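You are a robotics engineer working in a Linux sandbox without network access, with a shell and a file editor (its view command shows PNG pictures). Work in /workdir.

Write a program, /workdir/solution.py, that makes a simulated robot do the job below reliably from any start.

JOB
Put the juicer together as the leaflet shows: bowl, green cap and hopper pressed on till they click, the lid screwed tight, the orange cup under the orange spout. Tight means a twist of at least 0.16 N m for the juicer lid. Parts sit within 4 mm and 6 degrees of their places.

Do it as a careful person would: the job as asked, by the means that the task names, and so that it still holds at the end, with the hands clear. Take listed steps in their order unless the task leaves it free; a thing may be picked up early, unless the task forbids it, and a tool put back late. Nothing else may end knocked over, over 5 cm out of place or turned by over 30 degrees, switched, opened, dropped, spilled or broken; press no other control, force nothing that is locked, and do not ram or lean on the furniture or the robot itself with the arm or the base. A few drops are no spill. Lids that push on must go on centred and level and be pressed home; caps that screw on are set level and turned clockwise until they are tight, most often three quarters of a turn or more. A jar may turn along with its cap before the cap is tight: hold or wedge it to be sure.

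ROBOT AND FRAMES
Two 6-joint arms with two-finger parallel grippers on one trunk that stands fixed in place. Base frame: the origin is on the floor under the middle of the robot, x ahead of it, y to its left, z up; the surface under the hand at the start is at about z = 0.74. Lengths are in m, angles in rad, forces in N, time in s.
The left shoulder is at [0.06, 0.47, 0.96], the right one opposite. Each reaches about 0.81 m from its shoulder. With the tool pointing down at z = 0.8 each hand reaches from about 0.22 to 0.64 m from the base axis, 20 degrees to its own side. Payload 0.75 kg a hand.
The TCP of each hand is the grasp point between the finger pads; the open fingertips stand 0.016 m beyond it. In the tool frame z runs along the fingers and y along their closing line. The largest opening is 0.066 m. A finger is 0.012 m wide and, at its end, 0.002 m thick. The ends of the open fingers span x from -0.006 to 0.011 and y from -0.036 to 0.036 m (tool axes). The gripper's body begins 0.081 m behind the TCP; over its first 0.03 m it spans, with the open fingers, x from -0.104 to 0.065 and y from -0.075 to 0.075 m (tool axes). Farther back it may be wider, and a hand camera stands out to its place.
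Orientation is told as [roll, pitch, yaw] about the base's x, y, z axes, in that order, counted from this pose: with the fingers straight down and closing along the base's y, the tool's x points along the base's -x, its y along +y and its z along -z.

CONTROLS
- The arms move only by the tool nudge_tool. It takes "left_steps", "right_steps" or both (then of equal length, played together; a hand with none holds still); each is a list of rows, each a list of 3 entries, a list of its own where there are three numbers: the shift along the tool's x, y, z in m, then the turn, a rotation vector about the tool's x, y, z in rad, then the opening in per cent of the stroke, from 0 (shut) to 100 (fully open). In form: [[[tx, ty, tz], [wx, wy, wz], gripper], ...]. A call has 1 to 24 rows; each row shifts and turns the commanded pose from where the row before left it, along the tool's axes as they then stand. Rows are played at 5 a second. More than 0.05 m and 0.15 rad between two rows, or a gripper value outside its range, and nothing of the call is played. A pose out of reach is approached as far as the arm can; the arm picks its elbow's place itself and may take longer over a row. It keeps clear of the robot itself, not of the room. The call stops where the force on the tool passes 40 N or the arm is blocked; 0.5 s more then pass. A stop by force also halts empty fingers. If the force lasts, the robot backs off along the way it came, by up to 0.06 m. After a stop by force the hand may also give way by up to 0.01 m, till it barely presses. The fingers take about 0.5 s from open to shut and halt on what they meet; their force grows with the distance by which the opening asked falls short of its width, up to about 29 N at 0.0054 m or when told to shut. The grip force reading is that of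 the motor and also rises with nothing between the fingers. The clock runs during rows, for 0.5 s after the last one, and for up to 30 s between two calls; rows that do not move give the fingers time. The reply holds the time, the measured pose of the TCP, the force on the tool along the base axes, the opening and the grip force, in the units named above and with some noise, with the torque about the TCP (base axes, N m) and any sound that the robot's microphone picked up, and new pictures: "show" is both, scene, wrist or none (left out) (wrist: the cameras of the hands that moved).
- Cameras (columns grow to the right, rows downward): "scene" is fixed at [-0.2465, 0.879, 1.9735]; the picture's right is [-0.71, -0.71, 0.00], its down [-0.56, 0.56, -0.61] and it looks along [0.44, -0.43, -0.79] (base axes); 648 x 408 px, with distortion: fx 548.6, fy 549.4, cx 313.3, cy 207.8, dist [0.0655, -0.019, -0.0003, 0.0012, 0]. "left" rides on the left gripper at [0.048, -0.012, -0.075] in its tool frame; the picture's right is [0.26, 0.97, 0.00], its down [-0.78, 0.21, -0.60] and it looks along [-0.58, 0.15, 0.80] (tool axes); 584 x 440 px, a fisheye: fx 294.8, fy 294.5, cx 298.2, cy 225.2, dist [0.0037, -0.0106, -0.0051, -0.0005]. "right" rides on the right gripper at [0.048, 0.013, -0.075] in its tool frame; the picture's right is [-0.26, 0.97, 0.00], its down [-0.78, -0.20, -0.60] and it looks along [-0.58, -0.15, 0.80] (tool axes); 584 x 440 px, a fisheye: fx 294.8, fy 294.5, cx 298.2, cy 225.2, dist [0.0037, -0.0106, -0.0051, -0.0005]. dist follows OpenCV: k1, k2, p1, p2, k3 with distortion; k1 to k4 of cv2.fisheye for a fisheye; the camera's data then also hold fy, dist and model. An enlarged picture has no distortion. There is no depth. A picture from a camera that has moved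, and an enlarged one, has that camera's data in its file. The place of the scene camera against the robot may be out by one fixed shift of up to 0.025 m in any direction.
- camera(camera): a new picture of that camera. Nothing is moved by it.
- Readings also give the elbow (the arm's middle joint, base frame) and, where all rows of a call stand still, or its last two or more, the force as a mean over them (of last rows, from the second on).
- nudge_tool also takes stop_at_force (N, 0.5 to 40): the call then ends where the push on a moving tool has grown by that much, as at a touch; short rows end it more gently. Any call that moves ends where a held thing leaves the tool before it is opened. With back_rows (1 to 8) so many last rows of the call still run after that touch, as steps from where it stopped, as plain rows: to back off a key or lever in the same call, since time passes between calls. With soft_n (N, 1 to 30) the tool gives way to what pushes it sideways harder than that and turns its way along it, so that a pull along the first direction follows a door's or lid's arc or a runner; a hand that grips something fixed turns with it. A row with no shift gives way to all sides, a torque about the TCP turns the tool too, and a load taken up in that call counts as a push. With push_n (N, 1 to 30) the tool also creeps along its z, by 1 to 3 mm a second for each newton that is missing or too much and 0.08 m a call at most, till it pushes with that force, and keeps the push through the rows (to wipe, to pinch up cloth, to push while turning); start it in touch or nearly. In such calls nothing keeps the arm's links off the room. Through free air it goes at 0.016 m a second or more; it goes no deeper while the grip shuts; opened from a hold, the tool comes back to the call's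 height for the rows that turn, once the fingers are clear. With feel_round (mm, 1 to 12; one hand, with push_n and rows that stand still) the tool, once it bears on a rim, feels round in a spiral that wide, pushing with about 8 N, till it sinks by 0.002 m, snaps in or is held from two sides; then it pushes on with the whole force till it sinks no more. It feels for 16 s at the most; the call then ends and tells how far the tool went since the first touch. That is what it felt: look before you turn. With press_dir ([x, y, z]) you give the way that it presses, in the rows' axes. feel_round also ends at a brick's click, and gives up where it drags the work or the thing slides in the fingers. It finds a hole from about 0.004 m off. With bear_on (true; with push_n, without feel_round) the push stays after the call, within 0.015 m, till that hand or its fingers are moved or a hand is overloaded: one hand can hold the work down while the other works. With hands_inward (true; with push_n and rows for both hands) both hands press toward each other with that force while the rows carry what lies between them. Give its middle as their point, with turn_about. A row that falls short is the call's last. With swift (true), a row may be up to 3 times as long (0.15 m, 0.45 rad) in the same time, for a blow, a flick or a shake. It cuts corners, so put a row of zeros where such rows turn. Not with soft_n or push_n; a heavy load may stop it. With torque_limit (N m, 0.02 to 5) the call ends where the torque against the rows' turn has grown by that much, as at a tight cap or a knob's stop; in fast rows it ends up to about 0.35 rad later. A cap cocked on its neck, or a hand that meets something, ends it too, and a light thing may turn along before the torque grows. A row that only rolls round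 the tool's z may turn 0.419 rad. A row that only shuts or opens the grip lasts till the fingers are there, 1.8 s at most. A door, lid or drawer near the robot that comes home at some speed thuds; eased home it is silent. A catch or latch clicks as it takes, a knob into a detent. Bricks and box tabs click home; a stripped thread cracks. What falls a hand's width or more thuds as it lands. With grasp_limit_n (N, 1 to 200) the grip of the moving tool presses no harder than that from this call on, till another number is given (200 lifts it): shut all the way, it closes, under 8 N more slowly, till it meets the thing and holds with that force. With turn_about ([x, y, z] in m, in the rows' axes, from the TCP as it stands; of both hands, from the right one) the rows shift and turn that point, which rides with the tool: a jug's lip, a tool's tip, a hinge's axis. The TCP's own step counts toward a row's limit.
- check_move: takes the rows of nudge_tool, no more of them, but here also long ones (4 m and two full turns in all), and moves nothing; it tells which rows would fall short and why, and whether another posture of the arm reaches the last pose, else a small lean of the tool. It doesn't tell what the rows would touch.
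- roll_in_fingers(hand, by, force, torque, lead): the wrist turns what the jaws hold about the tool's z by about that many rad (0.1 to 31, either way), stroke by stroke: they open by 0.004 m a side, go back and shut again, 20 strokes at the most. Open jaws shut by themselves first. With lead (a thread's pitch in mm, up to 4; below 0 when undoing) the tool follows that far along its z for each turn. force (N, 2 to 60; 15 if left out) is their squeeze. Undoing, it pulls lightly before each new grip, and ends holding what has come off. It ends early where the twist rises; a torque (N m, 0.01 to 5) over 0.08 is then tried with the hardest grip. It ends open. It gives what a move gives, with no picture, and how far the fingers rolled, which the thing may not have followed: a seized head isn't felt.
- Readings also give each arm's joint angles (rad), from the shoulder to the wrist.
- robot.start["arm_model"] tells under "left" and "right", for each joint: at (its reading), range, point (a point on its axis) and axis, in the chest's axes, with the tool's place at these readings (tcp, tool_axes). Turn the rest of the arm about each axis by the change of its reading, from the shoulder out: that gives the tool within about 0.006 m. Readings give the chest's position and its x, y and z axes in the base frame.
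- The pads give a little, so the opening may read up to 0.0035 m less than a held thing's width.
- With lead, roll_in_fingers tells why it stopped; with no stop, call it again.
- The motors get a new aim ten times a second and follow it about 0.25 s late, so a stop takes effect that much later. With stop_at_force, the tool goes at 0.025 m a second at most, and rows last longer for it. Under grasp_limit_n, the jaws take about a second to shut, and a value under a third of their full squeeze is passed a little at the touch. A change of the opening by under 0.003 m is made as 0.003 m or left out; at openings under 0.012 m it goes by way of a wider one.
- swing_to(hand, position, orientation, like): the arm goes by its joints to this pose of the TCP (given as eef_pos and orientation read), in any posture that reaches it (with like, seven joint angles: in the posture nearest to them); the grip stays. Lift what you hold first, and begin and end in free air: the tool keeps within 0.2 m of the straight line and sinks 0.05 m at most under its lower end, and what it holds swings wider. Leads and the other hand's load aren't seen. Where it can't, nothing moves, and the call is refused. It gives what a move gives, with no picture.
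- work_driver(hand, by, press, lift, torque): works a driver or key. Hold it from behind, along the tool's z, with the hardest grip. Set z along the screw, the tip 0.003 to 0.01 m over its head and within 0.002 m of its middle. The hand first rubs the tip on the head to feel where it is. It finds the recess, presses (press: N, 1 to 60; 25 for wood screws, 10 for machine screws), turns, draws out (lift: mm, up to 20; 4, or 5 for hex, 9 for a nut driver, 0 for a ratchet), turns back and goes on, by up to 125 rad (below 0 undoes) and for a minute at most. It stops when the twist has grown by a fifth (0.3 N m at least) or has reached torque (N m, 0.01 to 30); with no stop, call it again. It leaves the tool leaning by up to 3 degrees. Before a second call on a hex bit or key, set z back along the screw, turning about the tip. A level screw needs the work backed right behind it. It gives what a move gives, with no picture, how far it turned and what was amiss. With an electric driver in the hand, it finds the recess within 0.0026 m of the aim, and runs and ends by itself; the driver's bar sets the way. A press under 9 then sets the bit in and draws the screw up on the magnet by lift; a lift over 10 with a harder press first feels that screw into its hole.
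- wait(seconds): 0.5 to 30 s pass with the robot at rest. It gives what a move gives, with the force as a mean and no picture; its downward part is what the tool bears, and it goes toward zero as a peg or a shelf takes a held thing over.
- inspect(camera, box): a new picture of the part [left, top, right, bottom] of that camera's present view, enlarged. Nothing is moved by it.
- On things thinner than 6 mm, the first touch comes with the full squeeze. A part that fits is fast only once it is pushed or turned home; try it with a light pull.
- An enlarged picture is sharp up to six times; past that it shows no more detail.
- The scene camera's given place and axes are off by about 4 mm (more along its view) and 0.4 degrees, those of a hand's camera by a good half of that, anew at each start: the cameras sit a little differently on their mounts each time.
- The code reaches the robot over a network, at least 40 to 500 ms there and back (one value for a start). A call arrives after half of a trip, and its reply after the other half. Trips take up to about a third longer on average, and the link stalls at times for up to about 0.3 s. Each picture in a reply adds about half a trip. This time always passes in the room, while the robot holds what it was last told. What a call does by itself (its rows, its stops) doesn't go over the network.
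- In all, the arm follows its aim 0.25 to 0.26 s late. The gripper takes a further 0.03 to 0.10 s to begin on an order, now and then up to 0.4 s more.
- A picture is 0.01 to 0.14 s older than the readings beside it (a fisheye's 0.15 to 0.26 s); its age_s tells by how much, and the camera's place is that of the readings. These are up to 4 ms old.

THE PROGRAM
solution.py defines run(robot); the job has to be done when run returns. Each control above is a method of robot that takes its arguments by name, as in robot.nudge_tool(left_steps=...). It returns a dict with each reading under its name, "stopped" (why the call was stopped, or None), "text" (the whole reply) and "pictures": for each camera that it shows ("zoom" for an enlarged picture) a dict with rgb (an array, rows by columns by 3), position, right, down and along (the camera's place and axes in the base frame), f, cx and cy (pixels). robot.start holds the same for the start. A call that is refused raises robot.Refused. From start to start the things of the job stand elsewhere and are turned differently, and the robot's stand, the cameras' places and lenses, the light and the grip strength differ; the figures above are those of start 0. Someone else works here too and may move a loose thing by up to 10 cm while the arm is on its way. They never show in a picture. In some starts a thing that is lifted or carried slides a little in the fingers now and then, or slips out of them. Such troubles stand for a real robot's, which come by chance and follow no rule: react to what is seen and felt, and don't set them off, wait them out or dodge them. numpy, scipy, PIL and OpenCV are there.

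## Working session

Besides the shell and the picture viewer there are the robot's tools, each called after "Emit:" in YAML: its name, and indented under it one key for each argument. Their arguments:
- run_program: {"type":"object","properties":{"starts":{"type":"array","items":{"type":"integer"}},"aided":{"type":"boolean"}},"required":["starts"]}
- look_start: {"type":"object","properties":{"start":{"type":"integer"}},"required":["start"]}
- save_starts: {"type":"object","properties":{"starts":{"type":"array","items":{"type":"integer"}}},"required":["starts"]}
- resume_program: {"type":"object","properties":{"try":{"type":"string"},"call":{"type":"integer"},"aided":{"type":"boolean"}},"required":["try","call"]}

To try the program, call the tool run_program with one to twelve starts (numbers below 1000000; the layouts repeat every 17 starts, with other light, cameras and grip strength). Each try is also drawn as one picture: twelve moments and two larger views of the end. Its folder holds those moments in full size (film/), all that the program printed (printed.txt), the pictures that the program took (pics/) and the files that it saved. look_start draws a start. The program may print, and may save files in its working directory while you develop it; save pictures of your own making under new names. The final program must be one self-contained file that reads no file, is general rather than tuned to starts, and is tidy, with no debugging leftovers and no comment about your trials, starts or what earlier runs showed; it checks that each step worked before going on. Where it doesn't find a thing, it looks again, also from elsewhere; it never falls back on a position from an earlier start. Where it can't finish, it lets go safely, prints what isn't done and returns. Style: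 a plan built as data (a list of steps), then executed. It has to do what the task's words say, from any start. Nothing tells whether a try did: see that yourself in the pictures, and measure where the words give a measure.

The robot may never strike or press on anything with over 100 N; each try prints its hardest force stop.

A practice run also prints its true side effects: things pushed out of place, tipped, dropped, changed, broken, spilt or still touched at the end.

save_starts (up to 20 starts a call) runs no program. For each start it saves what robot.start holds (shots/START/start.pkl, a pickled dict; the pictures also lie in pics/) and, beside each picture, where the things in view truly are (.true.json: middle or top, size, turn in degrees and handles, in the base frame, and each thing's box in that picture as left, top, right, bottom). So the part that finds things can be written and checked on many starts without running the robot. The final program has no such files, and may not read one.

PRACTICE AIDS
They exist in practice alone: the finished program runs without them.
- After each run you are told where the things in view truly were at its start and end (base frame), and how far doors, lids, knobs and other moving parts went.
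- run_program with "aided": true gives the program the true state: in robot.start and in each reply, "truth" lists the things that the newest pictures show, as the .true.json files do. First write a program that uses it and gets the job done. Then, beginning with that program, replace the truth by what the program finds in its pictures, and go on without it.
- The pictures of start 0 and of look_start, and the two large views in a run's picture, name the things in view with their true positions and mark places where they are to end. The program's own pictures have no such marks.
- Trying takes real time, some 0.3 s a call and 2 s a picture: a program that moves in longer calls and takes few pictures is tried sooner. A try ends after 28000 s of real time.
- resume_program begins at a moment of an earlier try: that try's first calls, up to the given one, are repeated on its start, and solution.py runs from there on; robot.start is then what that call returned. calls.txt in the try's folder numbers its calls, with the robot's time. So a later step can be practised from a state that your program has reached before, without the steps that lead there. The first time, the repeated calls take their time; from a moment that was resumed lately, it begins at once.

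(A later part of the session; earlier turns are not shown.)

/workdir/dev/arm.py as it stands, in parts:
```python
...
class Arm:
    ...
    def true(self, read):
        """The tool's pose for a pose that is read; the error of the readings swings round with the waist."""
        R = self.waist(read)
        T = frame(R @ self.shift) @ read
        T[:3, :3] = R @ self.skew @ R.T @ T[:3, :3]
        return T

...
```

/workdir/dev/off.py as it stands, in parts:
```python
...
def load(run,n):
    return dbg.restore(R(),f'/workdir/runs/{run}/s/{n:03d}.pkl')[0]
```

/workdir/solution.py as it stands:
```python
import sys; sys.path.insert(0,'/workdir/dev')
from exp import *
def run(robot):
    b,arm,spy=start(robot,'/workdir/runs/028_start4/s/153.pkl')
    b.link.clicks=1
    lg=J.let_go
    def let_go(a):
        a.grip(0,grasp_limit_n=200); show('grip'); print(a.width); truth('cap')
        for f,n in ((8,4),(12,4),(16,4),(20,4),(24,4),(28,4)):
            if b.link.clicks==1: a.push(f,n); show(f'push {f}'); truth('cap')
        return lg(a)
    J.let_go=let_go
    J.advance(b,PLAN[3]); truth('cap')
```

```bash
cd /workdir/dev; cat bench.py plan.py
```

```text
from arm import *


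# ---------------------------------------------------------------------- bench

PLATFORM_X = 0.2
ROOM = [([box("wood", (0, 1200), (-1200, 1500), (700, 740)),
          box("black", (-300, PLATFORM_X / MM), (-620, 620), (740, 835)),
          Lathe("black", [(0, 835), (65, 835), (65, 2000), (0, 2000)], (-255, 0))]
         + [Lathe("black", [(0, 835), (95, 835), (95, 900), (55, 900), (55, 1000), (0, 1000)], (60, y))
            for y in (-470, 470)], np.eye(4))]
TURNS = np.radians(np.arange(0, 360, 15))

# Ways to fold an arm away: its swing toward the other arm (rad), and the TCP's reach and height.
PARKS = [(2.15, 0.33, 0.97), (1.55, 0.24, 1.1), (-1.55, 0.24, 1.1)]

# Places over which a hand looks for what the scene camera doesn't show.
LOOKOUTS = [("left", 0.42, 0.3), ("right", 0.42, -0.1), ("left", 0.42, 0.65), ("right", 0.42, -0.35), ("left", 0.36, 0.05)]


def table_doubt(name, pose, shift, yaw):
    """The doubt about a thing that can only have slid and turned on the table."""
    upright = name in ROUND and abs(pose[2, 2]) > 0.99
    return doubt(frame(pose[:3, 3]), (shift, shift, 0), (0, 0, 0 if upright else yaw))


def explain(eye, pose, own, found):
    """Where a fit puts a thing, once its share of the surprise has been told from the eye's."""
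    return moved(pose, own @ np.linalg.solve(own + eye.unsure, difference(eye.camera @ found.pose, pose)))


class Bench:
    """Where everything is, as far as the cameras have told."""

    def __init__(self, robot):
        self.link = Link(robot)
        self.scene, self.left, self.right = Scene(self.link), Arm(self.link, "left"), Arm(self.link, "right")
        self.poses = {}
        self.fitted = {"base": np.eye(4)}
        self.missing = list(SHAPES)
        self.sighted = set()
        self.area = None

    # What stands where.

    def group(self, name):
        """A part, or the base with all that is fitted to it, in its own frame."""
        return [(SHAPES[part], seat) for part, seat in (self.fitted if name == "base" else {name: np.eye(4)}).items()]

    def points(self, name, pose):
        parts = self.fitted if name == "base" else {name: np.eye(4)}
        return np.vstack([apply(pose @ seat, SKINS[part]) for part, seat in parts.items()])

    def things(self, *but):
        return [thing for name, pose in self.poses.items() if name not in but for thing in placed(self.group(name), pose)]

    def obstacles(self, *but):
        return self.things(*but) + ROOM

    def top(self):
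        """The height of the juicer so far."""
        return self.points("base", np.eye(4))[:, 2].max()

    def lose(self, name):
        if name not in self.missing:
            self.missing.append(name)
        return Trouble("the %s is not where it was" % name)

    # Moving about.

    def other(self, arm):
        return self.right if arm is self.left else self.left

    def travel(self, arm, goal):
        other = self.other(arm)
        arm.travel(goal, self.obstacles() + other.solids(other.angles), TABLE_Z + self.top() + 0.02)

    def hover(self, arm, x, y, height):
        """Brings the hand, pointing down, as nearly over that place as it reaches."""
        way = np.array([x, y]) - arm.linkage.shoulder[:2]
        tool = frame((*(arm.linkage.shoulder[:2] + unit(way) * min(np.linalg.norm(way), 0.5)), 0.9),
                     (0, 0, np.arctan2(way[1], way[0]))) @ DOWN
        self.travel(arm, arm.above(arm.solve(tool), height)[-1])

    def park(self, arm, other_side=False):
        """Folds an arm away, with its load upright, where it hides least from the scene camera, or else on the other side."""
        table, shoulder = table_grid((0.22, -0.42), (0.68, 0.8), 0.03), arm.linkage.shoulder
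        stance = turn(-arm.angles[0]) @ frame(-arm.pose[:3, 3]) @ arm.pose if arm.load else DOWN
        parks = []
        for swing, reach, height in [(1.0, 0.38, 1.1), (-1.0, 0.38, 1.1)] if arm.load else PARKS:
            q = arm.linkage.angles(frame((*shoulder[:2], height), (0, 0, -swing * np.sign(shoulder[1])))
                                   @ frame((reach, 0, 0)) @ stance)
            parks.append((1 - clearness(self.scene.camera[:3, 3], table, arm.solids(q)).mean() + 0.03 * (swing < 0), q))
        parks.sort(key=lambda item: item[0])
        goal = parks[-1 if other_side and parks[0][0] > 0 else 0][1]
        if np.abs(goal - arm.angles).max() > 0.15:
            self.travel(arm, goal)

    # Looking.

    def match(self, eye, name, pose, own, view=None):
        """Fits a thing, expected at pose with the doubt own, to a picture from the eye."""
        back = inv(eye.camera)
        if view is None:
            points = self.points(name, pose)[::5]
            spread = 0.008 + 2 * np.sqrt(carried(own + eye.unsure, inv(pose))[:2, :2].trace() / 2)
            view = eye.look(np.vstack([points + (x, y, 0) for x in (-spread, spread) for y in (-spread, spread)]))
        blockers = eye.blockers() + placed(self.things(name, *self.missing), back)
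        return fit(view, self.group(name), back @ pose, carried(eye.unsure + own, back), blockers), view

    def sight(self, arm, name, shift=0.001, yaw=0.01, view=None):
        """Finds a thing with the hand's camera, and from it the hand's true pose; gives the picture, or None."""
        pose = self.poses[name]
        own = table_doubt(name, pose, shift, yaw)
        found, view = self.match(arm, name, pose, own, view)
        if found.score < GOOD:
            return None
        self.poses[name] = explain(arm, pose, own, found)
        arm.correct(self.poses[name] @ inv(found.pose))
        error = self.poses[name][:3, 3] - pose[:3, 3]
        if name not in self.sighted and np.linalg.norm(error) < 0.03:
            for other in set(self.poses) - self.sighted - {name}:
                share = np.exp(-np.sum((self.poses[other] - pose)[:2, 3] ** 2) / 0.3 ** 2)
                self.poses[other] = frame(error * share) @ self.poses[other]
        self.sighted.add(name)
        return view

    def seek(self, eye, view, maps, name):
        """Tries the places that suit a thing's colours by its shape in a close view; gives the best fit, or None."""
        stances = [np.eye(4)] if name in ROUND else [turn(a) for a in (TURNS[15:22] if name == "leaflet" else TURNS)]
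        known, tried, best, merit = self.things(*self.missing), [], None, 0
        for colour, pose in likely_places(view, eye.camera, maps, self.group(name), stances):
            if colour < max(0.22, merit / 0.7) or len(tried) == 6:
                break
            fresh = all(np.linalg.norm((pose - other)[:3, 3]) > 0.025 or np.linalg.norm(rotvec(inv(other) @ pose)) > 0.5
                        for other in tried)
            if fresh and gap(self.points(name, pose)[::3], known) > -0.004:
                tried.append(pose)
                own = table_doubt(name, pose, 0.007, 0.13)
                found, _ = self.match(eye, name, pose, own)
                if found.score > 0.4 and colour * found.score > merit:
                    best, merit = (explain(eye, pose, own, found), found.pose), colour * found.score
        return best

    def scan(self, eye):
        """Looks over the table for what is missing."""
        view = eye.look(np.vstack([table_grid(*WORK_AREA, 0.1) + UP * z for z in (0, 0.15)]))
        maps = paint_maps(view, eye.camera)
        arms = [thing for arm in (self.left, self.right)
                for thing in (placed(arm.blockers(), arm.camera) if arm is eye else arm.solids(arm.angles))]
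        erase(view, eye.camera, maps, arms + [(ROOM[0][0][1:], np.eye(4))] + self.things(*self.missing))
        for name in [name for name in SHAPES if name in self.missing]:
            found = self.seek(eye, view, maps, name)
            if found:
                self.poses[name], seen = found
                self.missing.remove(name)
                self.sighted.discard(name)
                if name == "base" or eye is not self.scene:
                    eye.correct(self.poses[name] @ inv(seen))
                erase(view, eye.camera, maps, placed(self.group(name), self.poses[name]))

    def survey(self):
        """Finds all that is missing: with the scene camera, past the arms either way, then with the hands' cameras."""
        for other_side in (False, True):
            if self.missing:
                self.park(self.left, other_side)
                self.park(self.right, other_side)
                self.scan(self.scene)
        for hand, x, y in LOOKOUTS:
            arm = getattr(self, hand)
            if set(self.missing) - {"leaflet"}:
                self.park(self.other(arm))
                self.hover(arm, x, y, 1.08)
                self.scan(arm)
        self.missing = [name for name in self.missing if name != "leaflet"]
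        if self.missing:
            raise Trouble("not found: " + ", ".join(self.missing))

    def anchor(self):
        """Ties the scene camera to the left hand's view of the base, and settles which end of the base is which."""
        arm, before = self.left, self.poses["base"]
        arm.opening = 0.05
        self.hover(arm, *before[:2, 3], 1.02)
        arm.calibrate()
        own = table_doubt("base", before, 0.016, 0.04)
        found, view = self.match(arm, "base", before, own)
        if self.match(arm, "base", before @ turn(np.pi), own, view)[0].score > found.score:
            self.poses["base"] = before @ turn(np.pi)
        self.sighted.add("base")
        if not self.sight(arm, "base", 0.016, 0.04, view):
            raise self.lose("base")
        error = frame(self.poses["base"][:3, 3] - before[:3, 3])
        self.scene.camera = error @ self.scene.camera
        self.poses = {name: pose if name == "base" else error @ pose for name, pose in self.poses.items()}
        self.area = ConvexHull([pose[:2, 3] for name, pose in self.poses.items() if name != "leaflet"]).equations
from bench import *


# --------------------------------------------------------------------- grasps

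Grip = namedtuple("Grip", "offset height lean width opening force")
Move = namedtuple("Move", "cost arm grasp target")
TILTS = np.radians([0, 12, -12, 24, -24, 36, -36])
STEEP_TILTS = np.radians([0, 12, -12, 24, -24, 36, -36, 48, -48])
TIP = np.array([0.0037, 0, 0.0155])
PAD = np.array([0.002, 0, 0.011])
DETOUR = 1.5

# Where the TCP goes on each part (mm from its axis and over its foot), how its wall leans there (rad),
# how thick it is, how far the fingers open for it (mm), and how hard they may squeeze (N).
GRIPS = {
    "juice cup": Grip(0, 71, 0, 57, 66, 200),
    "pulp cup": Grip(0, 71, 0, 57, 66, 200),
    "bowl": Grip(56.5, 52, 0, 3, 22, 200),
    "cap": Grip(0, 21, 0, 22, 40, 9),
    "wiper": Grip(47.2, 75.5, 0, 5.8, 22, 200),
    "strainer": Grip(44.7, 90, 0, 8.5, 24, 200),
    "auger": Grip(0, 91, 0, 19.4, 36, 200),
    "lid": Grip(0, 86, 0, 46, 66, 200),
    "hopper": Grip(42.9, 33, 0.709, 2.3, 16, 200),
    "pusher": Grip(0, 84, 0, 25, 42, 200),
}

# Where the fingertips may press a part home (x, y, z on it) and their opening (mm).
PRESSES = {
    "bowl": [(0, 0, 6, 30), (-69, 0, 32.2, 0), (0, 69, 43.2, 0), (69, 0, 26.5, 0)],
    "cap": [(0, 0, 22, 8)],
    "hopper": [(0, 0, 15, 42)],
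}


def grasp_of(grip, side, tilt):
    """A tool pose in the part's frame; the pads' middle stays at the same place for every tilt."""
    T = frame(np.array([0, side * grip.offset, grip.height]) * MM, (-side * grip.lean, 0, 0)) @ DOWN
    return T @ frame(PAD * UP, (0, tilt, 0)) @ frame(-PAD)


def withdrawn(tool, height):
    """The tool, drawn back along its fingers until their tips are at that height."""
    return backed(tool, (height - apply(tool, (0, 0, 0.016))[2]) / max(-tool[2, 2], 0.5))


def pick_poses(name, source, grasp):
    """The grasp, the near and far places to look from, and the lift."""
    top, tool = apply(source, SKINS[name])[:, 2].max(), source @ grasp
    near = withdrawn(tool, top + 0.014)
    return [tool, near, raised(near, max(0.03, TABLE_Z + 0.1 - top)), raised(tool, 0.04)]


def place_poses(tool, entry):
    """The seat, the place to look from, and the retreat."""
    return [tool, raised(tool, entry + 0.03), withdrawn(tool, apply(tool, (0, 0, 0.016))[2] + 0.04)]


def best_way(arm, ways, things, opening, touched):
    """The cheapest of the ways (lists of tool poses) that the arm can go freely: its cost and its number."""
    body, strains = hand_skin(opening), []
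    for way in ways:
        strain = arm.linkage.strain(arm.solve(way[0])) if way[0][2, 2] < -0.4 else np.inf
        strains.append(max(arm.linkage.strain(arm.solve(T)) for T in way) if strain < np.inf else strain)
    best = (np.inf, 0)
    for k in np.argsort(strains):
        if strains[k] >= best[0]:
            break
        room = min(arm.clearance(arm.solve(T), things, body) for T in ways[k])
        if room > 0.002 and gap(apply(ways[k][0], body), touched) > 0.001:
            best = min(best, (strains[k] + 2 * max(1 - room / 0.018, 0) ** 2, k))
    return best


def plan_place(bench, arm, name, grasp, target, entry, keyed):
    """The best way to put a part, held in that grasp, at the pose target, turned at will unless it is keyed."""
    targets = [target @ turn(a) for a in (TURNS[:1] if keyed else TURNS)]
    ways = [place_poses(T @ grasp, entry) for T in targets]
    cost, k = best_way(arm, ways, bench.obstacles(name), GRIPS[name].opening * MM, [])
    return Move(cost, arm, grasp, targets[k])


def plan_move(bench, arm, name, source, target, entry, keyed=False, upright=False):
    """The best way for one arm to take a part to the pose target, from the pose source or else from its own hold."""
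    if source is None:
        move = plan_place(bench, arm, name, inv(arm.hold), target, entry, keyed)
        return move._replace(cost=np.inf) if upright and arm.hold[2, 2] > -0.99 else move
    grip, things, best = GRIPS[name], bench.obstacles(name), Move(np.inf, arm, None, None)
    for tilt in TILTS[:1] if upright else TILTS:
        for side in (1, -1) if grip.offset else (1,):
            for turns in TURNS[:, None] if keyed else [TURNS]:
                cost = 5 * tilt ** 2
                if cost < best.cost:
                    grasps = [turn(a) @ grasp_of(grip, side, tilt) for a in turns]
                    take, k = best_way(arm, [pick_poses(name, source, grasp) for grasp in grasps], things,
                                       grip.opening * MM, [(SHAPES[name], source)])
                    if cost + take < best.cost:
                        move = plan_place(bench, arm, name, grasps[k], target, entry, keyed)
                        best = min(best, move._replace(cost=cost + take + move.cost), key=lambda move: move.cost)
    return best


def free_spots(bench, name, arm):
    """A few empty places on the table, among the parts, that the arm and the left arm reach with ease."""
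    grid = table_grid((0.26, -0.2), (0.62, 0.8), 0.02)
    grid = grid[(grid[:, :2] @ bench.area[:, :2].T + bench.area[:, 2]).max(1) < 0]
    others = np.vstack([bench.points(other, pose) for other, pose in bench.poses.items() if other != name])
    room = np.minimum(cKDTree(others[:, :2]).query(grid[:, :2])[0], grid[:, 0] - PLATFORM_X)
    room -= np.linalg.norm(SKINS[name][:, :2], axis=1).max()
    reach = np.array([np.linalg.norm(grid[:, :2] - a.linkage.shoulder[:2], axis=1) for a in (arm, bench.left)])
    cost = 3 * np.maximum(1 - room / 0.07, 0) ** 2 + (np.maximum(np.abs(reach - 0.41) - 0.09, 0) ** 2).sum(0) / 0.06 ** 2
    spots = []
    for k in np.argsort(cost):
        if len(spots) < 4 and room[k] > 0.02 and all(np.linalg.norm(grid[k] - spot) > 0.05 for spot in spots):
            spots.append(grid[k])
    return [frame(spot) for spot in spots]


def plan_route(bench, step, holder):
    """The next move for a step's part, and whether it ends at the seat rather than at a better place on the table."""
    name, seat = step.part, bench.poses["base"] @ step.seat
    options = dict(keyed=name not in ROUND, upright=step.fastening == "screw")
    source = None if holder else bench.poses[name]
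    least, best, direct = np.inf, None, True
    if holder is not bench.right:
        best = plan_move(bench, bench.left, name, source, seat, step.entry, **options)
        least = best.cost
    for arm in [holder] if holder else [bench.right, bench.left]:
        for spot in free_spots(bench, name, arm) if least > DETOUR else []:
            first = plan_move(bench, arm, name, source, spot, 0.02)
            if first.cost + DETOUR < least:
                second = plan_move(bench, bench.left, name, first.target, seat, step.entry, **options)
                if first.cost + second.cost + DETOUR < least:
                    least, best, direct = first.cost + second.cost + DETOUR, first, False
    if least == np.inf:
        raise Trouble("no arm can bring the %s to its place" % name)
    return best, direct


def press_poses(tool, top):
    """Just over the touch, a little farther off, and clear of a part whose top is at that height."""
    near = raised(tool, 0.008)
    return [near, backed(near, 0.008), withdrawn(near, max(top + 0.015, tool[2, 3] + 0.015))]


def plan_press(bench, name):
    """Where the fingertips best press on a fitted part: their opening, and the tool's pose on the base."""
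    base, pose = bench.poses["base"], bench.poses["base"] @ bench.fitted[name]
    others = placed([(SHAPES[part], seat) for part, seat in bench.fitted.items() if part != name], base)
    top = apply(pose, SKINS[name])[:, 2].max()
    best = (np.inf, None, None)
    for x, y, z, opening in np.multiply(PRESSES[name], MM):
        for tilt in STEEP_TILTS:
            cost = 5 * tilt ** 2 + 100 * np.hypot(x, y)
            if cost < best[0]:
                touch = DOWN @ frame(w=(0, tilt, 0)) @ frame(-TIP + (0.004 * np.sign(tilt), 0, 0))
                tools = [pose @ frame((x, y, z), (0, 0, a)) @ touch for a in TURNS]
                more, k = best_way(bench.left, [press_poses(tool, top) for tool in tools],
                                   others + bench.obstacles("base"), opening, [(SHAPES[name], pose)])
                best = min(best, (cost + more, opening, inv(base) @ tools[k]), key=lambda item: item[0])
    if best[0] == np.inf:
        raise Trouble("the %s can't be pressed" % name)
    return best[1:]
```

```bash
cd /workdir/dev; cat job.py
```

```text
from plan import *


# -------------------------------------------------------------------- the job

Step = namedtuple("Step", "part seat entry fastening")


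def step_of(part, x, z, entry, fastening=None):
    return Step(part, frame((x * MM, 0, z * MM)), entry * MM, fastening)


# The leaflet's steps: each part's seat on the base, and how far over the seat it is free of the rest (mm).
PLAN = [
    step_of("juice cup", 118.1, 12, 7),
    step_of("pulp cup", -118.1, 12, 7),
    step_of("bowl", 0, 95.2, 30, "click"),
    step_of("cap", 92, 123, 9, "click"),
    step_of("wiper", 0, 100.3, 55),
    step_of("strainer", 0, 100.3, 25),
    step_of("auger", 0, 104, 22),
    step_of("lid", 0, 145.2, 10, "screw"),
    step_of("hopper", 0, 238.2, 12, "click"),
    step_of("pusher", 0, 208.2, 42),
]
TWIST = 0.3
WRIST_END = 2.8


def holds(arm):
    """Tells whether the load is still in the fingers, and finds how it lies there."""
    return arm.width > (GRIPS[arm.load].width - 5) * MM and (arm.check_hold() or arm.check_hold(0.006, 0.2))


def need_hold(arm):
    if not holds(arm):
        raise Trouble("the %s is not in the fingers as it should be" % arm.load)


def approach(arm, tool):
    """Goes the last stretch slowly, and backs off if something is in the way."""
    start = arm.pose
    for _ in range(3):
        try:
            return arm.line(tool, stop_at_force=12)
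        except Trouble:
            if arm.reply[arm.hand + "_wrist_force"][2] > 9:
                break
    arm.line(start)
    raise Trouble("something is in the way of the fingers")


def pick(bench, move, name):
    """Takes up a part, unless it turns out to stand so far off that the move has to be planned anew."""
    arm, grip, planned = move.arm, GRIPS[name], bench.poses[name]

    def poses():
        return pick_poses(name, bench.poses[name], move.grasp)
    bench.park(bench.other(arm))
    arm.opening = grip.opening * MM
    bench.travel(arm, arm.solve(poses()[2]))
    if not arm.calibrated:
        arm.calibrate()
    if not bench.sight(arm, name, 0.011, 0.06):
        raise bench.lose(name)
    if np.abs(bench.poses[name] - planned)[:3, 3].max() > 0.02:
        return
    arm.settle(poses()[1], 0.002)
    if not bench.sight(arm, name):
        raise bench.lose(name)
    arm.settle(poses()[1])
    approach(arm, poses()[0])
    arm.grip(0, grasp_limit_n=grip.force)
    arm.load, arm.hold = name, inv(arm.pose) @ bench.poses.pop(name)
    arm.line(raised(arm.pose, 0.04), 0.01)
    need_hold(arm)


def lower(arm, tool, **options):
    """Lets the load down as far as it goes; tells how far over the pose tool the hand stays."""
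    height = arm.pose[2, 3] - tool[2, 3]
    while True:
        stopped = arm.push(6, int(np.clip(5 + height / 0.0025, 5, 24)), **options)
        before, height = height, arm.pose[2, 3] - tool[2, 3]
        if stopped or height < 0.003 or before - height < 0.03:
            return height


def let_go(arm):
    """Opens the fingers and draws them back; tells where the load was left."""
    pose = arm.pose @ arm.hold
    arm.grip(GRIPS[arm.load].opening * MM)
    arm.load = None
    arm.line(place_poses(arm.pose, 0)[2], 0.012)
    return pose


def set_down(bench, arm, target):
    name = arm.load
    bench.travel(arm, arm.solve(raised(target @ inv(arm.hold), 0.04)))
    need_hold(arm)
    arm.settle(raised(target @ inv(arm.hold), 0.018), 0.003)
    lower(arm, raised(target @ inv(arm.hold), -0.01))
    pose = let_go(arm)
    bench.poses[name] = frame((*pose[:2, 3], TABLE_Z), (0, 0, yaw_of(pose)))
    bench.sighted.add(name)


def offer(bench, arm, step, seat):
    """Brings the load to just over its seat."""
    def over(height):
        return raised(bench.poses["base"] @ seat @ inv(arm.hold), height)
    clear = max(bench.top() + 0.025 - seat[2, 3], step.entry + 0.035)
    bench.travel(arm, arm.solve(over(clear)))
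    need_hold(arm)
    if not bench.sight(arm, "base", 0.006, 0.04):
        raise bench.lose("base")
    arm.settle(over(max(clear - 0.02, step.entry + 0.015)), 0.002)
    arm.settle(over(step.entry + 0.015), 0.002)
    need_hold(arm)
    if not bench.sight(arm, "base"):
        arm.line(over(clear))
        raise bench.lose("base")
    arm.settle(over(step.entry + 0.012))
    arm.line(over(step.entry + 0.004))


def misfit(bench, arm, seat):
    """How far the load is from its seat: sideways and upward (m), and by its tilt (rad)."""
    arm.check_hold()
    error = inv(bench.poses["base"] @ seat) @ arm.pose @ arm.hold
    return np.linalg.norm(error[:2, 3]), error[2, 3], np.arccos(min(error[2, 2], 1))


def insert(bench, arm, step, seat):
    """Lets the load into its seat, feeling for the way in if it catches."""
    allowed = {None: 0.0035, "click": 0.005, "screw": 0.007}[step.fastening]
    for options in ({}, dict(feel_round=4)):
        lower(arm, bench.poses["base"] @ seat @ inv(arm.hold), **options)
        aside, height, tilt = misfit(bench, arm, seat)
        if aside < 0.005 and height < allowed and tilt < 0.09:
            return
    arm.line(raised(arm.pose, step.entry + 0.03 - min(height, step.entry)), 0.01)
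    raise Trouble("the %s doesn't go into its seat" % step.part)


def regrip(arm):
    """Turns the open hand back and takes the lid again, centred and gently so as not to pry the bowl loose."""
    held = arm.hold
    arm.grip(STROKE)
    lid = arm.pose @ held
    arm.play(arm.straight(arm.pose, lid @ turn(2.75) @ inv(held), 0.02)
             + arm.straight(lid @ turn(2.75) @ inv(held), lid @ turn(5.5) @ inv(held), 0.02), 0.03)
    arm.hold = inv(arm.pose) @ lid
    arm.check_hold()
    arm.settle(frame((arm.pose @ arm.hold)[:3, 3] - (arm.pose @ held)[:3, 3]) @ arm.pose)
    arm.grip(0, grasp_limit_n=5)
    arm.grip(0, grasp_limit_n=200)
    arm.hold = held


def screw(arm):
    """Turns the lid clockwise, pressing lightly, until the twist stops it twice running; tells how far it went."""
    axis = apply(arm.hold, (0, 0, GRIPS[arm.load].height * MM - PAD[2])).tolist()
    turned, stops = 0, 0
    while stops < 2 and turned < 16:
        before, angle = arm.angles[5], 0.04 if stops else 0.1
        rows = min(int((WRIST_END + 0.1 - before) / angle), 8 if stops else 16)
        if rows < 3:
            regrip(arm)
            continue
        stopped = arm.nudge([arm.row(turn(angle))] * rows, push_n=6, torque_limit=TWIST, turn_about=axis)
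        arm.take_up_strain()
        turned += arm.angles[5] - before
        stops = stops + 1 if stopped and "torque" in stopped else 0
    return turned if stops == 2 else None


def bear_down(arm, forces, travel):
    """Presses harder and harder until there is a click or the hand has gone down by more than travel."""
    clicks, height = arm.link.clicks, arm.pose[2, 3]
    for force in forces:
        if arm.link.clicks == clicks and height - arm.pose[2, 3] < travel:
            arm.push(force, 7 if force == forces[0] else 4)


def install(bench, arm, step, target):
    """Puts the load in its seat, screws it on if it is the lid, and lets go."""
    if step.fastening == "screw":
        target = target @ turn(arm.solve(target @ inv(arm.hold))[5] + WRIST_END - 0.1)
    seat = inv(bench.poses["base"]) @ target
    offer(bench, arm, step, seat)
    insert(bench, arm, step, seat)
    if step.fastening == "screw":
        screw(arm)
    elif step.fastening == "click" and not GRIPS[step.part].offset:
        arm.grip(0, grasp_limit_n=200)
        bear_down(arm, (8, 12, 16, 20, 24), 0.005)
    let_go(arm)
    bench.fitted[step.part] = seat


def seated(bench, name):
    """Looks whether a fitted part sits in its place."""
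    arm, view = bench.left, bench.sight(bench.left, "base", 0.002, 0.02)
    if view is None:
        raise bench.lose("base")
    eye = inv(arm.camera) @ bench.poses["base"]
    others = placed([(SHAPES[part], seat) for part, seat in bench.fitted.items() if part != name], eye)
    prior = eye @ bench.fitted[name]
    found = fit(view, [(SHAPES[name], np.eye(4))], prior, doubt(prior, 0.002, 0.03), arm.blockers() + others)
    error = inv(prior) @ found.pose
    return found.score >= GOOD and np.linalg.norm(error[:3, 3]) < 0.004 and error[2, 2] > np.cos(0.1)


def unlatched(bench):
    """How many of the parts that have been put on still have to click, or have to click again."""
    return len(set(bench.fitted) & set(PRESSES)) - bench.link.clicks


def press(bench, name):
    """Presses a part home with the fingertips."""
    arm = bench.left
    arm.opening, relative = plan_press(bench, name)

    def poses():
        base = bench.poses["base"]
        return press_poses(base @ relative, apply(base @ bench.fitted[name], SKINS[name])[:, 2].max())
    bench.travel(arm, arm.solve(poses()[2]))
    if not bench.sight(arm, "base", 0.002, 0.02):
        raise bench.lose("base")
    arm.settle(poses()[1])
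    arm.line(poses()[0])
    bear_down(arm, (8, 15, 21, 26, 30, 30), 0.016)
    arm.line(poses()[0])
    arm.line(poses()[2])


def latch(bench, step):
    """Presses the step's part home, and any earlier one that was heard to come loose."""
    for name in dict.fromkeys([step.part, *PRESSES]):
        if unlatched(bench) > 0 and name in PRESSES and name in bench.fitted:
            press(bench, name)
    if unlatched(bench) > 0:
        raise Trouble("a part did not click")


def recover(bench):
    """Sorts out what the hands still hold after a trouble."""
    for arm in (bench.left, bench.right):
        if arm.load:
            arm.grip(0)
            if not holds(arm):
                bench.lose(arm.load)
                let_go(arm)


def advance(bench, step):
    """Takes the next action that a step needs; tells whether the step is done."""
    holder = next((arm for arm in (bench.left, bench.right) if arm.load), None)
    if bench.missing:
        if bench.area is not None:
            bench.scan(holder or bench.left)
        bench.survey()
    elif bench.area is None:
        bench.anchor()
    elif step.part not in bench.fitted:
        move, direct = plan_route(bench, step, holder)
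        if not holder:
            pick(bench, move, step.part)
        elif direct:
            install(bench, holder, step, move.target)
        else:
            set_down(bench, holder, move.target)
    elif unlatched(bench) > 0:
        latch(bench, step)
    else:
        seated(bench, step.part)
        return True
    return False


def carry_out(bench, step):
    troubles = []
    for _ in range(30):
        try:
            if advance(bench, step):
                return
        except Trouble as trouble:
            print("%s: %s" % (step.part, trouble))
            troubles.append(trouble)
            recover(bench)
            if len(troubles) == 6:
                break
    raise Trouble("gave up")


def run(robot):
    bench = Bench(robot)
    todo = list(PLAN)
    try:
        while todo:
            carry_out(bench, todo[0])
            todo.pop(0)
    except Trouble as trouble:
        print("Not done (%s): %s" % (trouble, ", ".join(step.part for step in todo)))
    bench.park(bench.left)
```

```bash
cd /workdir/dev; cat dbg.py exp.py off.py ed.py ../sum.sh ../mm.py; cat bundle.py | head -20; ls /workdir/runs | tail -5
```

```text
import pickle, os, time, sys, numpy as np, cv2
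import vis, arm as A, bench as B, plan as PL, job as J
from job import *
np.set_printoptions(linewidth=200,suppress=True,precision=1)
NAMES={'juicer base':'base','juice cup':'juice cup','pulp cup':'pulp cup','wiper frame':'wiper','juicer strainer':'strainer','juicer auger':'auger','food pusher':'pusher','juicer bowl':'bowl','drip stop cap':'cap','juicer lid':'lid','juicer hopper':'hopper','juicer leaflet':'leaflet'}
def true_poses(things):
    out={}
    for t in things:
        n=NAMES.get(t['name'])
        if n:
            T=frame([*t['centre'][:2],t['foot_top_z'][0]],[0,0,np.radians(t['yaw'])])
            if n=='bowl': T=T@frame((-0.003,-0.0125,0))
            out[n]=T
    return out
def layout(k):
    import dl
    return true_poses(dl.truth(k).values())
def overlay(view,things,T,blockers=(),im=None,col=(0,255,255)):
    im=view.rgb[...,::-1].copy() if im is None else im
    px,_,_,_=outline(view,things,T,blockers)
    for u in np.round(px).astype(int): im[u[1],u[0]:u[0]+2]=col
    return im
def nameof(solids):
    return next((n for n,s in SHAPES.items() if s is solids),'tips')
LOG=[None]
def log(*a):
    if LOG[0]: print(*a,file=LOG[0],flush=True)
class Spy:
    def __init__(s,robot,n=0): s._r=robot; s.start=robot.start; s.Refused=robot.Refused; s.n=n; s.t=0; s.truth={}
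    def __getattr__(s,k):
        def call(**kw):
            r=getattr(s._r,k)(**kw); s.n+=1; s.t=r.get('t',s.t)
            if 'truth' in r:
                for t in r['truth']:
                    n=NAMES.get(t['name']); old=s.truth.get(n); s.truth[n]=t
                    if old and n and np.linalg.norm(np.subtract(old['centre'],t['centre']))>0.008 and not any(a.load==n for a in (BENCH[0].left,BENCH[0].right)) and n not in BENCH[0].fitted or (old and n=='base' and np.linalg.norm(np.subtract(old['centre'],t['centre']))>0.004):
                        log(f'   TRUTH {n} {old["centre"]} -> {t["centre"]} yaw {old["yaw"]}->{t["yaw"]} tilt {t["tilt"]}')
            std=('t:','left_','right_','chest ')
            extra=[l for l in r['text'].split('\n') if l and not l.startswith(std) and 'joints allow' not in l and 'stops so far' not in l] if k not in('inspect','camera') else []
            if extra or r['stopped']: log(f'   [{s.n} t={s.t}]',{a:b for a,b in kw.items() if 'steps' not in a and a not in('press_dir','turn_about')},' | '.join(extra)[:300])
            return r
        return call
SPY=[None]; BENCH=[None]; FITS=[]
_fit=vis.fit
def fit(view,things,prior,cov,blockers=()):
    f=_fit(view,things,prior,cov,blockers); n=SPY[0].n; name=nameof(things[0][0]); os.makedirs('o',exist_ok=True)
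    d=inv(prior)@f.pose; who=sys._getframe(1).f_code.co_name; who=sys._getframe(2).f_code.co_name if who=='match' else who
    log(f'   [{n}] {who} {name} {f.score:.2f} n={f.count} d={d[:3,3]*1000} {np.degrees(rotvec(d))}')
    tag=f'o/{n:03d}_{who}_{name.replace(" ","")}'
    im=overlay(view,things,f.pose,blockers); cv2.imwrite(tag+'.jpg',im,[1,85])
    p=dict(view.picture); p['rgb']=cv2.imencode('.png',p['rgb'])[1]
    if f.score<0.45 and who!='scan':
        pickle.dump(dict(pic=p,things=things,prior=prior,cov=cov,blockers=blockers,fit=tuple(f)),open(tag+'.pkl','wb'))
    return f
_init=View.__init__
def init(s,p): _init(s,p); s.picture=p
View.__init__=init
def snapshot(bench,tag,**more):
    spy=SPY[0]
    st=dict(n=spy.n,start=spy.start,more=more,bench={k:v for k,v in bench.__dict__.items() if k not in('link','left','right','scene')},clicks=bench.link.clicks,eyes={n:{k:v for k,v in getattr(bench,n).__dict__.items() if k!='link'} for n in('left','right','scene')})
    st['start']={k:v for k,v in spy.start.items()}; st['start']['pictures']={c:dict(p,rgb=np.zeros(p['rgb'].shape[:2]+(0,),np.uint8)) for c,p in spy.start['pictures'].items()}
    for n in('left','right'): st['eyes'][n]['reply']={k:v for k,v in st['eyes'][n]['reply'].items() if k!='pictures'}
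    os.makedirs('s',exist_ok=True); pickle.dump(st,open(f's/{spy.n:03d}.pkl','wb'))
def restore(robot,path):
    st=pickle.load(open(path,'rb')); spy=Spy(robot,st['n']); spy.start=st['start']; SPY[0]=spy
    b=Bench(spy); b.__dict__.update(st['bench']); b.link.clicks=st.get('clicks',0)
    for n,d in st['eyes'].items(): getattr(b,n).__dict__.update(d)
    BENCH[0]=b
    return b,st['more']
def wrap(mod,name,after=None):
    f=getattr(mod,name)
    def g(*a,**k):
        t=time.process_time()
        r=f(*a,**k)
        log(f'  {name} [{SPY[0].n} t={SPY[0].t}] cpu {time.process_time()-t:.1f}', after(r,*a,**k) if after else '')
        return r
    setattr(mod,name,g)
def F(arm): return np.array(arm.reply[arm.hand+'_wrist_force'])
def errs(b):
    T=true_poses(SPY[0].truth.values()); return ' '.join(f"{n[:4]} {np.round((P-T[n])[:2,3]*1000).astype(int).tolist()}"+(f" {np.degrees(yaw_of(inv(T[n])@P)):.0f}d" if n not in ROUND else '') for n,P in b.poses.items() if n in T)
def rel(b,arm,seat):
    """estimated and true offset of the load from its seat"""
    t=SPY[0].truth; est=(arm.pose@arm.hold)[:3,3]-(b.poses['base']@seat)[:3,3]
    if arm.load not in t or 'base' not in t: return f'est {est*1000}'
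    T=true_poses([t[arm.load],t['base']]); B=T['base'].copy(); B[:3,:3]=(B@turn(np.clip(yaw_of(inv(B)@b.poses['base']),-0.009,0.009)))[:3,:3]
    tr=T[arm.load][:3,3]-(B@seat)[:3,3]
    return f'REL {arm.load} est {est*1000} true {tr*1000} err {(est-tr)*1000} tilt {t[arm.load]["tilt"]}'
def instrument():
    LOG[0]=open('log.txt','w'); A.fit=B.fit=J.fit=fit
    wrap(J,'plan_route',lambda r,*a: f'{r[0].arm.hand} cost {r[0].cost:.2f} direct {r[1]} tilt {np.degrees(np.arccos(np.clip(-r[0].grasp[2,2],-1,1))):.0f} target {r[0].target[:3,3]*1000}')
    wrap(J,'lower',lambda r,arm,*a,**k: f'{r*1000:.1f} F {F(arm)} w {arm.width}')
    wrap(J,'misfit',lambda r,*a: f'{np.degrees(r[2]):.1f} '+rel(*a)); wrap(J,'offer',lambda r,b,arm,step,seat: rel(b,arm,seat))
    wrap(J,'press',lambda r,b,n: f'{n} clicks {b.link.clicks}')
    wrap(J,'screw',lambda r,*a: r); wrap(J,'regrip'); wrap(J,'seated',lambda r,b,n: f"{r} {SPY[0].truth.get(n,{}).get('foot_top_z','')}")
    wrap(J,'pick',lambda r,b,m,n: f'w {m.arm.width} f {m.arm.reply[m.arm.hand+"_finger_force"]}')
    wrap(B.Bench,'scan',lambda r,b,e: f'missing {b.missing} '+errs(b)); wrap(B.Bench,'anchor',lambda r,b: errs(b))
    n=A.Arm.nudge
    def nudge(s,rows,**o):
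        r=n(s,rows,**o)
        if 'torque_limit' in o or o.get('push_n',0)>7: log(f"    push {o['push_n']} z {s.pose[2,3]*1000:.1f} F {F(s)} q5 {s.angles[5]:.2f} Tz {s.reply[s.hand+'_wrist_torque'][2]}")
        return r
    A.Arm.nudge=nudge
    adv=J.advance
    def advance(b,step):
        BENCH[0]=b; snapshot(b,'',part=step.part); log(f'== {step.part} call {SPY[0].n} t={SPY[0].t}')
        try: return adv(b,step)
        except Trouble as e: log('!! TROUBLE',step.part,e); raise
    J.advance=advance
def run(robot,path=None):
    instrument()
    if path:
        b,more=restore(robot,path); k=[s.part for s in PLAN].index(more['part'])
        J.PLAN=PLAN[k:]; J.Bench=lambda r: b; J.run(SPY[0])
    else:
        SPY[0]=Spy(robot); J.run(SPY[0])
    verdict()
def verdict():
    spy=SPY[0]; r=spy.camera(camera='scene')
    if 'truth' not in r: return
    T=true_poses(spy.truth.values()); bad=[]
    for st in PLAN:
        e=(T[st.part][:3,3]-(T['base']@st.seat)[:3,3])*1000 if st.part in T else np.full(3,999.)
        if np.linalg.norm(e[:2])>3.2 or abs(e[2])>1.4 or spy.truth[st.part]['tilt']>3: bad.append(f"{st.part} {e} tilt {spy.truth.get(st.part,{}).get('tilt')}")
    log('VERDICT','OK' if not bad and BENCH[0].link.clicks==3 else 'FAIL',bad,'clicks',BENCH[0].link.clicks,'t',spy.t)
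import sys; sys.path.insert(0,'/workdir/dev')
import dbg
from dbg import *
def start(robot,path):
    global b,arm,spy
    dbg.instrument(); b,_=dbg.restore(robot,path); arm=b.left; spy=dbg.SPY[0]
    return b,arm,spy
def show(tag,a=None):
    a=a or arm; r=a.reply; print(tag,r['t'],a.pose[:3,3]*1000,r[a.hand+'_wrist_force'],r[a.hand+'_wrist_torque'],r.get('heard') or '', r['stopped'] or '')
def truth(*names):
    r=spy.camera(camera='scene')
    print('   ',[(NAMES[t['name']],t['centre'],t['yaw'],t['tilt']) for t in r['truth'] if NAMES.get(t['name']) in names])
def go(d,a=None,**o):
    a=a or arm; return a.nudge([a.row(frame(a.pose[:3,:3].T@np.array(d)/1000))],**o)
def reset(a=None):
    a=a or arm; a.take_up_strain()
import dbg,pickle,time
from dbg import *
class R: 
    Refused=Exception
    def __init__(s,k=None): s.start=pickle.load(open(f'/workdir/shots/{k}/start.pkl','rb')) if k is not None else None
def load(run,n):
    return dbg.restore(R(),f'/workdir/runs/{run}/s/{n:03d}.pkl')[0]
def sub(f,a,b,n=1):
    s=open(f).read(); assert s.count(a)>=1,(f,a); open(f,'w').write(s.replace(a,b) if n==0 else s.replace(a,b,n))
def cut(f,a,b,new):
    """replace from marker a up to (not incl.) marker b; b None = end of file"""
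    s=open(f).read(); i=s.index(a); j=len(s) if b is None else s.index(b,i+len(a)); open(f,'w').write(s[:i]+new+s[j:])
#!/bin/bash
# summary of runs: troubles, odd sounds, truth moves, verdicts
for d in "$@"; do echo "### $d"; grep -E "TROUBLE|TRUTH|VERDICT|heard: [^s]|heard: snap.|feel_round|stopped in row.*(limit|blocked)|seated .* False|regrip|screw \[|direct False" $d/log.txt | sed -e 's/ cpu [0-9.]*//' -e "s/{'push_n': 6, 'feel_round': 4} the left tool went since the first touch/feel/" | cut -c1-${W:-190}; grep -A12 Traceback $d/printed.txt | tail -5; done
import sys, cv2, numpy as np
out=sys.argv[1]; n=int(sys.argv[2]); fs=sys.argv[3:]
ims=[cv2.imread(f) for f in fs]
h=max(i.shape[0] for i in ims); w=max(i.shape[1] for i in ims)
P=[]
for i,f in zip(ims,fs):
    c=np.zeros((h,w,3),np.uint8); c[:i.shape[0],:i.shape[1]]=i
    cv2.putText(c,f.split('/')[-1][:-4],(3,14),0,0.5,(0,255,255),1); P.append(c)
while len(P)%n: P.append(P[0]*0)
cv2.imwrite(out,np.vstack([np.hstack(P[k:k+n]) for k in range(0,len(P),n)]))
import sys,glob,pickle,os
from shapes1 import *
from bench import *
import dbg
OLD=dict(cup=['juice','pulp'],wiper=['frame']); NEW=dict(cup=['juicecup','pulpcup'])
def load(name):
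    D=[]
    for o in OLD.get(name,[name]):
        for f in sorted(glob.glob(f'/workdir/runs/*/w_{o}*.pkl')):
            d=pickle.load(open(f,'rb')); t=d['extra']; v=View(d['pic'])
            W=frame([t['centre'][0],t['centre'][1],0.74],[0,0,np.radians(t['yaw'])])
            if name=='bowl': W=W@frame([-0.003,-0.0125,0])
            D.append(dict(f=f,v=v,T=inv(v.pose)@W,cov=doubt(frame((0,0,0.03)),0.008,0.04),bl=[]))
    for o in NEW.get(name,[name]):
        for f in sorted(glob.glob(f'/workdir/runs/*/o/*_{o}.pkl'))[-MAXN:]:
            d=pickle.load(open(f,'rb'))
            if d['fit'][2]<0.35: continue
            bl=[(FINGERS[n] if n in(1,-1) else SHAPES[n],T) for n,T in d['blockers'] if n in(1,-1) or n in SHAPES]+[(SHAPES[n],d['fit'][0]@T) for n,T in d['things'][1:]]
            if name=='base' and len(d['things'])>3: continue
            T=d['fit'][0]; D.append(dict(f=f,v=View(d['pic']),T=T,cov=doubt(T@frame((0,0,0.04)),0.003,0.03),bl=bl))
028_start1
028_start2
028_start4
029_start4
030_start4
```

```bash
cd /workdir; cp dev/stub.txt solution.py; cd runs; grep -h "REL" 028_*/log.txt | grep -E "auger|strainer|wiper|lid|hopper|pusher" | sed -e 's/cpu [0-9.]*//' | cut -c1-150; python3 - <<E
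import json
for t in json.load(open('/workdir/shots/0/pics/000_scene.true.json')) if False else []: print(t)
import glob
f=glob.glob('/workdir/shots/0/**/*scene*.true.json',recursive=True)[0]
d=json.load(open(f))
for t in (d if isinstance(d,list) else d.get('things',d)): print({k:v for k,v in t.items() if k in('name','size','foot_top_z','centre')})
E
```

```text
  offer [206 t=358.1]  REL wiper est [ 0.6 -0.6 60.7] true [-0.   0.  58.7] err [ 0.6 -0.6  2. ] tilt 1
  misfit [208 t=363.7]  0.3 REL wiper est [1.3 0.9 0.3] true [ 1.   1.  -0.3] err [ 0.3 -0.1  0.6] tilt 0
  offer [230 t=397.5]  REL strainer est [ 0.7  1.6 29.7] true [ 2.   2.  27.7] err [-1.3 -0.4  2. ] tilt 0
  misfit [232 t=401.5]  2.3 REL strainer est [-0.2  0.   2.2] true [ 2.   2.  -1.3] err [-2.2 -2.   3.5] tilt 2
  offer [259 t=444.6]  REL auger est [ 0.6 -0.4 27.6] true [ 3.  2. 25.] err [-2.4 -2.4  2.6] tilt 2
  misfit [261 t=448.6]  1.0 REL auger est [-0.8 -1.1  2.1] true [ 3.  1. -1.] err [-3.8 -2.1  3.1] tilt 3
  offer [286 t=489.0]  REL lid est [-0.3 -0.3 12.7] true [ 1.  -0.  12.8] err [-1.3 -0.3 -0.1] tilt 1
  misfit [288 t=491.8]  0.5 REL lid est [-1.  -0.4  2.3] true [ 0.  -0.   2.8] err [-1.  -0.4 -0.5] tilt 0
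  offer [340 t=595.4]  REL hopper est [ 0.2  0.1 16.9] true [ 0.   1.  16.8] err [ 0.2 -0.9  0.1] tilt 0
  misfit [342 t=598.4]  1.4 REL hopper est [ 0.3 -0.8  1.5] true [ 1.   0.  -0.2] err [-0.7 -0.8  1.7] tilt 1
  offer [375 t=651.6]  REL pusher est [-1.3  0.6 42.5] true [-1.   0.  41.8] err [-0.3  0.6  0.7] tilt 0
  misfit [377 t=656.6]  0.2 REL pusher est [-0.9  1.   0.9] true [-1.   1.  -0.2] err [ 0.1 -0.   1.1] tilt 0
  offer [233 t=357.6]  REL wiper est [-0.   1.3 60.6] true [ 0.   1.  59.7] err [-0.   0.3  0.9] tilt 0
  misfit [235 t=363.0]  0.3 REL wiper est [2.3 0.7 1.5] true [ 2.  -1.  -0.3] err [0.3 1.7 1.8] tilt 0
  offer [284 t=451.9]  REL strainer est [-0.8 -0.9 29.6] true [-1.  -1.  27.7] err [0.2 0.1 1.9] tilt 0
  misfit [286 t=455.8]  0.9 REL strainer est [2.1 0.5 1.8] true [ 2.  -1.  -1.3] err [0.1 1.5 3.1] tilt 1
  offer [338 t=543.5]  REL auger est [ 0.8 -1.4 30.5] true [ 3. -2. 27.] err [-2.2  0.6  3.5] tilt 1
  misfit [340 t=547.6]  1.3 REL auger est [-1.2  1.1  3.6] true [ 2. -1.  0.] err [-3.2  2.1  3.6] tilt 2
  misfit [342 t=565.4]  1.7 REL auger est [-1.4  1.7  3.7] true [ 1. -1. -1.] err [-2.4  2.7  4.7] tilt 3
  offer [357 t=580.2]  REL auger est [-1.4  0.7 23. ] true [ 0. -0. 19.] err [-1.4  0.7  4. ] tilt 1
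  misfit [359 t=583.6]  0.1 REL auger est [0.4 0.7 2.9] true [ 2. -0.  0.] err [-1.6  0.7  2.9] tilt 1
  offer [382 t=614.7]  REL lid est [ 0.1  0.  17.7] true [-0.  -2.  16.8] err [0.1 2.  0.9] tilt 1
  misfit [384 t=617.7]  0.7 REL lid est [-0.5  1.1  3.2] true [-0.   0.   2.8] err [-0.5  1.1  0.4] tilt 0
  offer [438 t=723.9]  REL hopper est [ 1.1  1.2 16.8] true [ 1.   1.  16.8] err [0.1 0.2 0. ] tilt 0
  misfit [440 t=726.8]  0.7 REL hopper est [ 0.9  0.5 11.3] true [ 1.  -0.   9.8] err [-0.1  0.5  1.5] tilt 1
  misfit [442 t=731.3]  0.6 REL hopper est [0.4 0.2 1.7] true [-0.  -0.   0.8] err [0.4 0.2 0.9] tilt 1
  offer [476 t=777.9]  REL pusher est [ 0.6 -0.3 47.1] true [ 1.  -1.  46.8] err [-0.4  0.7  0.3] tilt 0
  misfit [478 t=783.1]  0.5 REL pusher est [1.4 0.5 0.7] true [ 1.  -1.  -0.2] err [0.4 1.5 0.9] tilt 0
{'name': 'juicer base', 'centre': [0.459, 0.206, 0.802], 'size': [0.316, 0.152, 0.125], 'foot_top_z': [0.74, 0.865]}
{'name': 'juice cup', 'centre': [0.324, 0.031, 0.779], 'size': [0.06, 0.06, 0.078], 'foot_top_z': [0.74, 0.818]}
{'name': 'pulp cup', 'centre': [0.317, -0.076, 0.779], 'size': [0.06, 0.06, 0.078], 'foot_top_z': [0.74, 0.818]}
{'name': 'wiper frame', 'centre': [0.658, 0.704, 0.775], 'size': [0.107, 0.107, 0.07], 'foot_top_z': [0.74, 0.81]}
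{'name': 'juicer strainer', 'centre': [0.559, -0.015, 0.782], 'size': [0.098, 0.098, 0.085], 'foot_top_z': [0.74, 0.825]}
{'name': 'juicer auger', 'centre': [0.449, 0.015, 0.787], 'size': [0.059, 0.058, 0.094], 'foot_top_z': [0.74, 0.834]}
{'name': 'food pusher', 'centre': [0.343, -0.195, 0.786], 'size': [0.048, 0.048, 0.092], 'foot_top_z': [0.74, 0.832]}
{'name': 'juicer bowl', 'centre': [0.375, 0.602, 0.77], 'size': [0.222, 0.14, 0.06], 'foot_top_z': [0.74, 0.8]}
{'name': 'drip stop cap', 'centre': [0.458, -0.198, 0.751], 'size': [0.022, 0.022, 0.022], 'foot_top_z': [0.74, 0.762]}
{'name': 'juicer lid', 'centre': [0.598, 0.482, 0.792], 'size': [0.125, 0.125, 0.105], 'foot_top_z': [0.74, 0.845]}
{'name': 'juicer hopper', 'centre': [0.58, -0.209, 0.758], 'size': [0.094, 0.094, 0.036], 'foot_top_z': [0.74, 0.776]}
```

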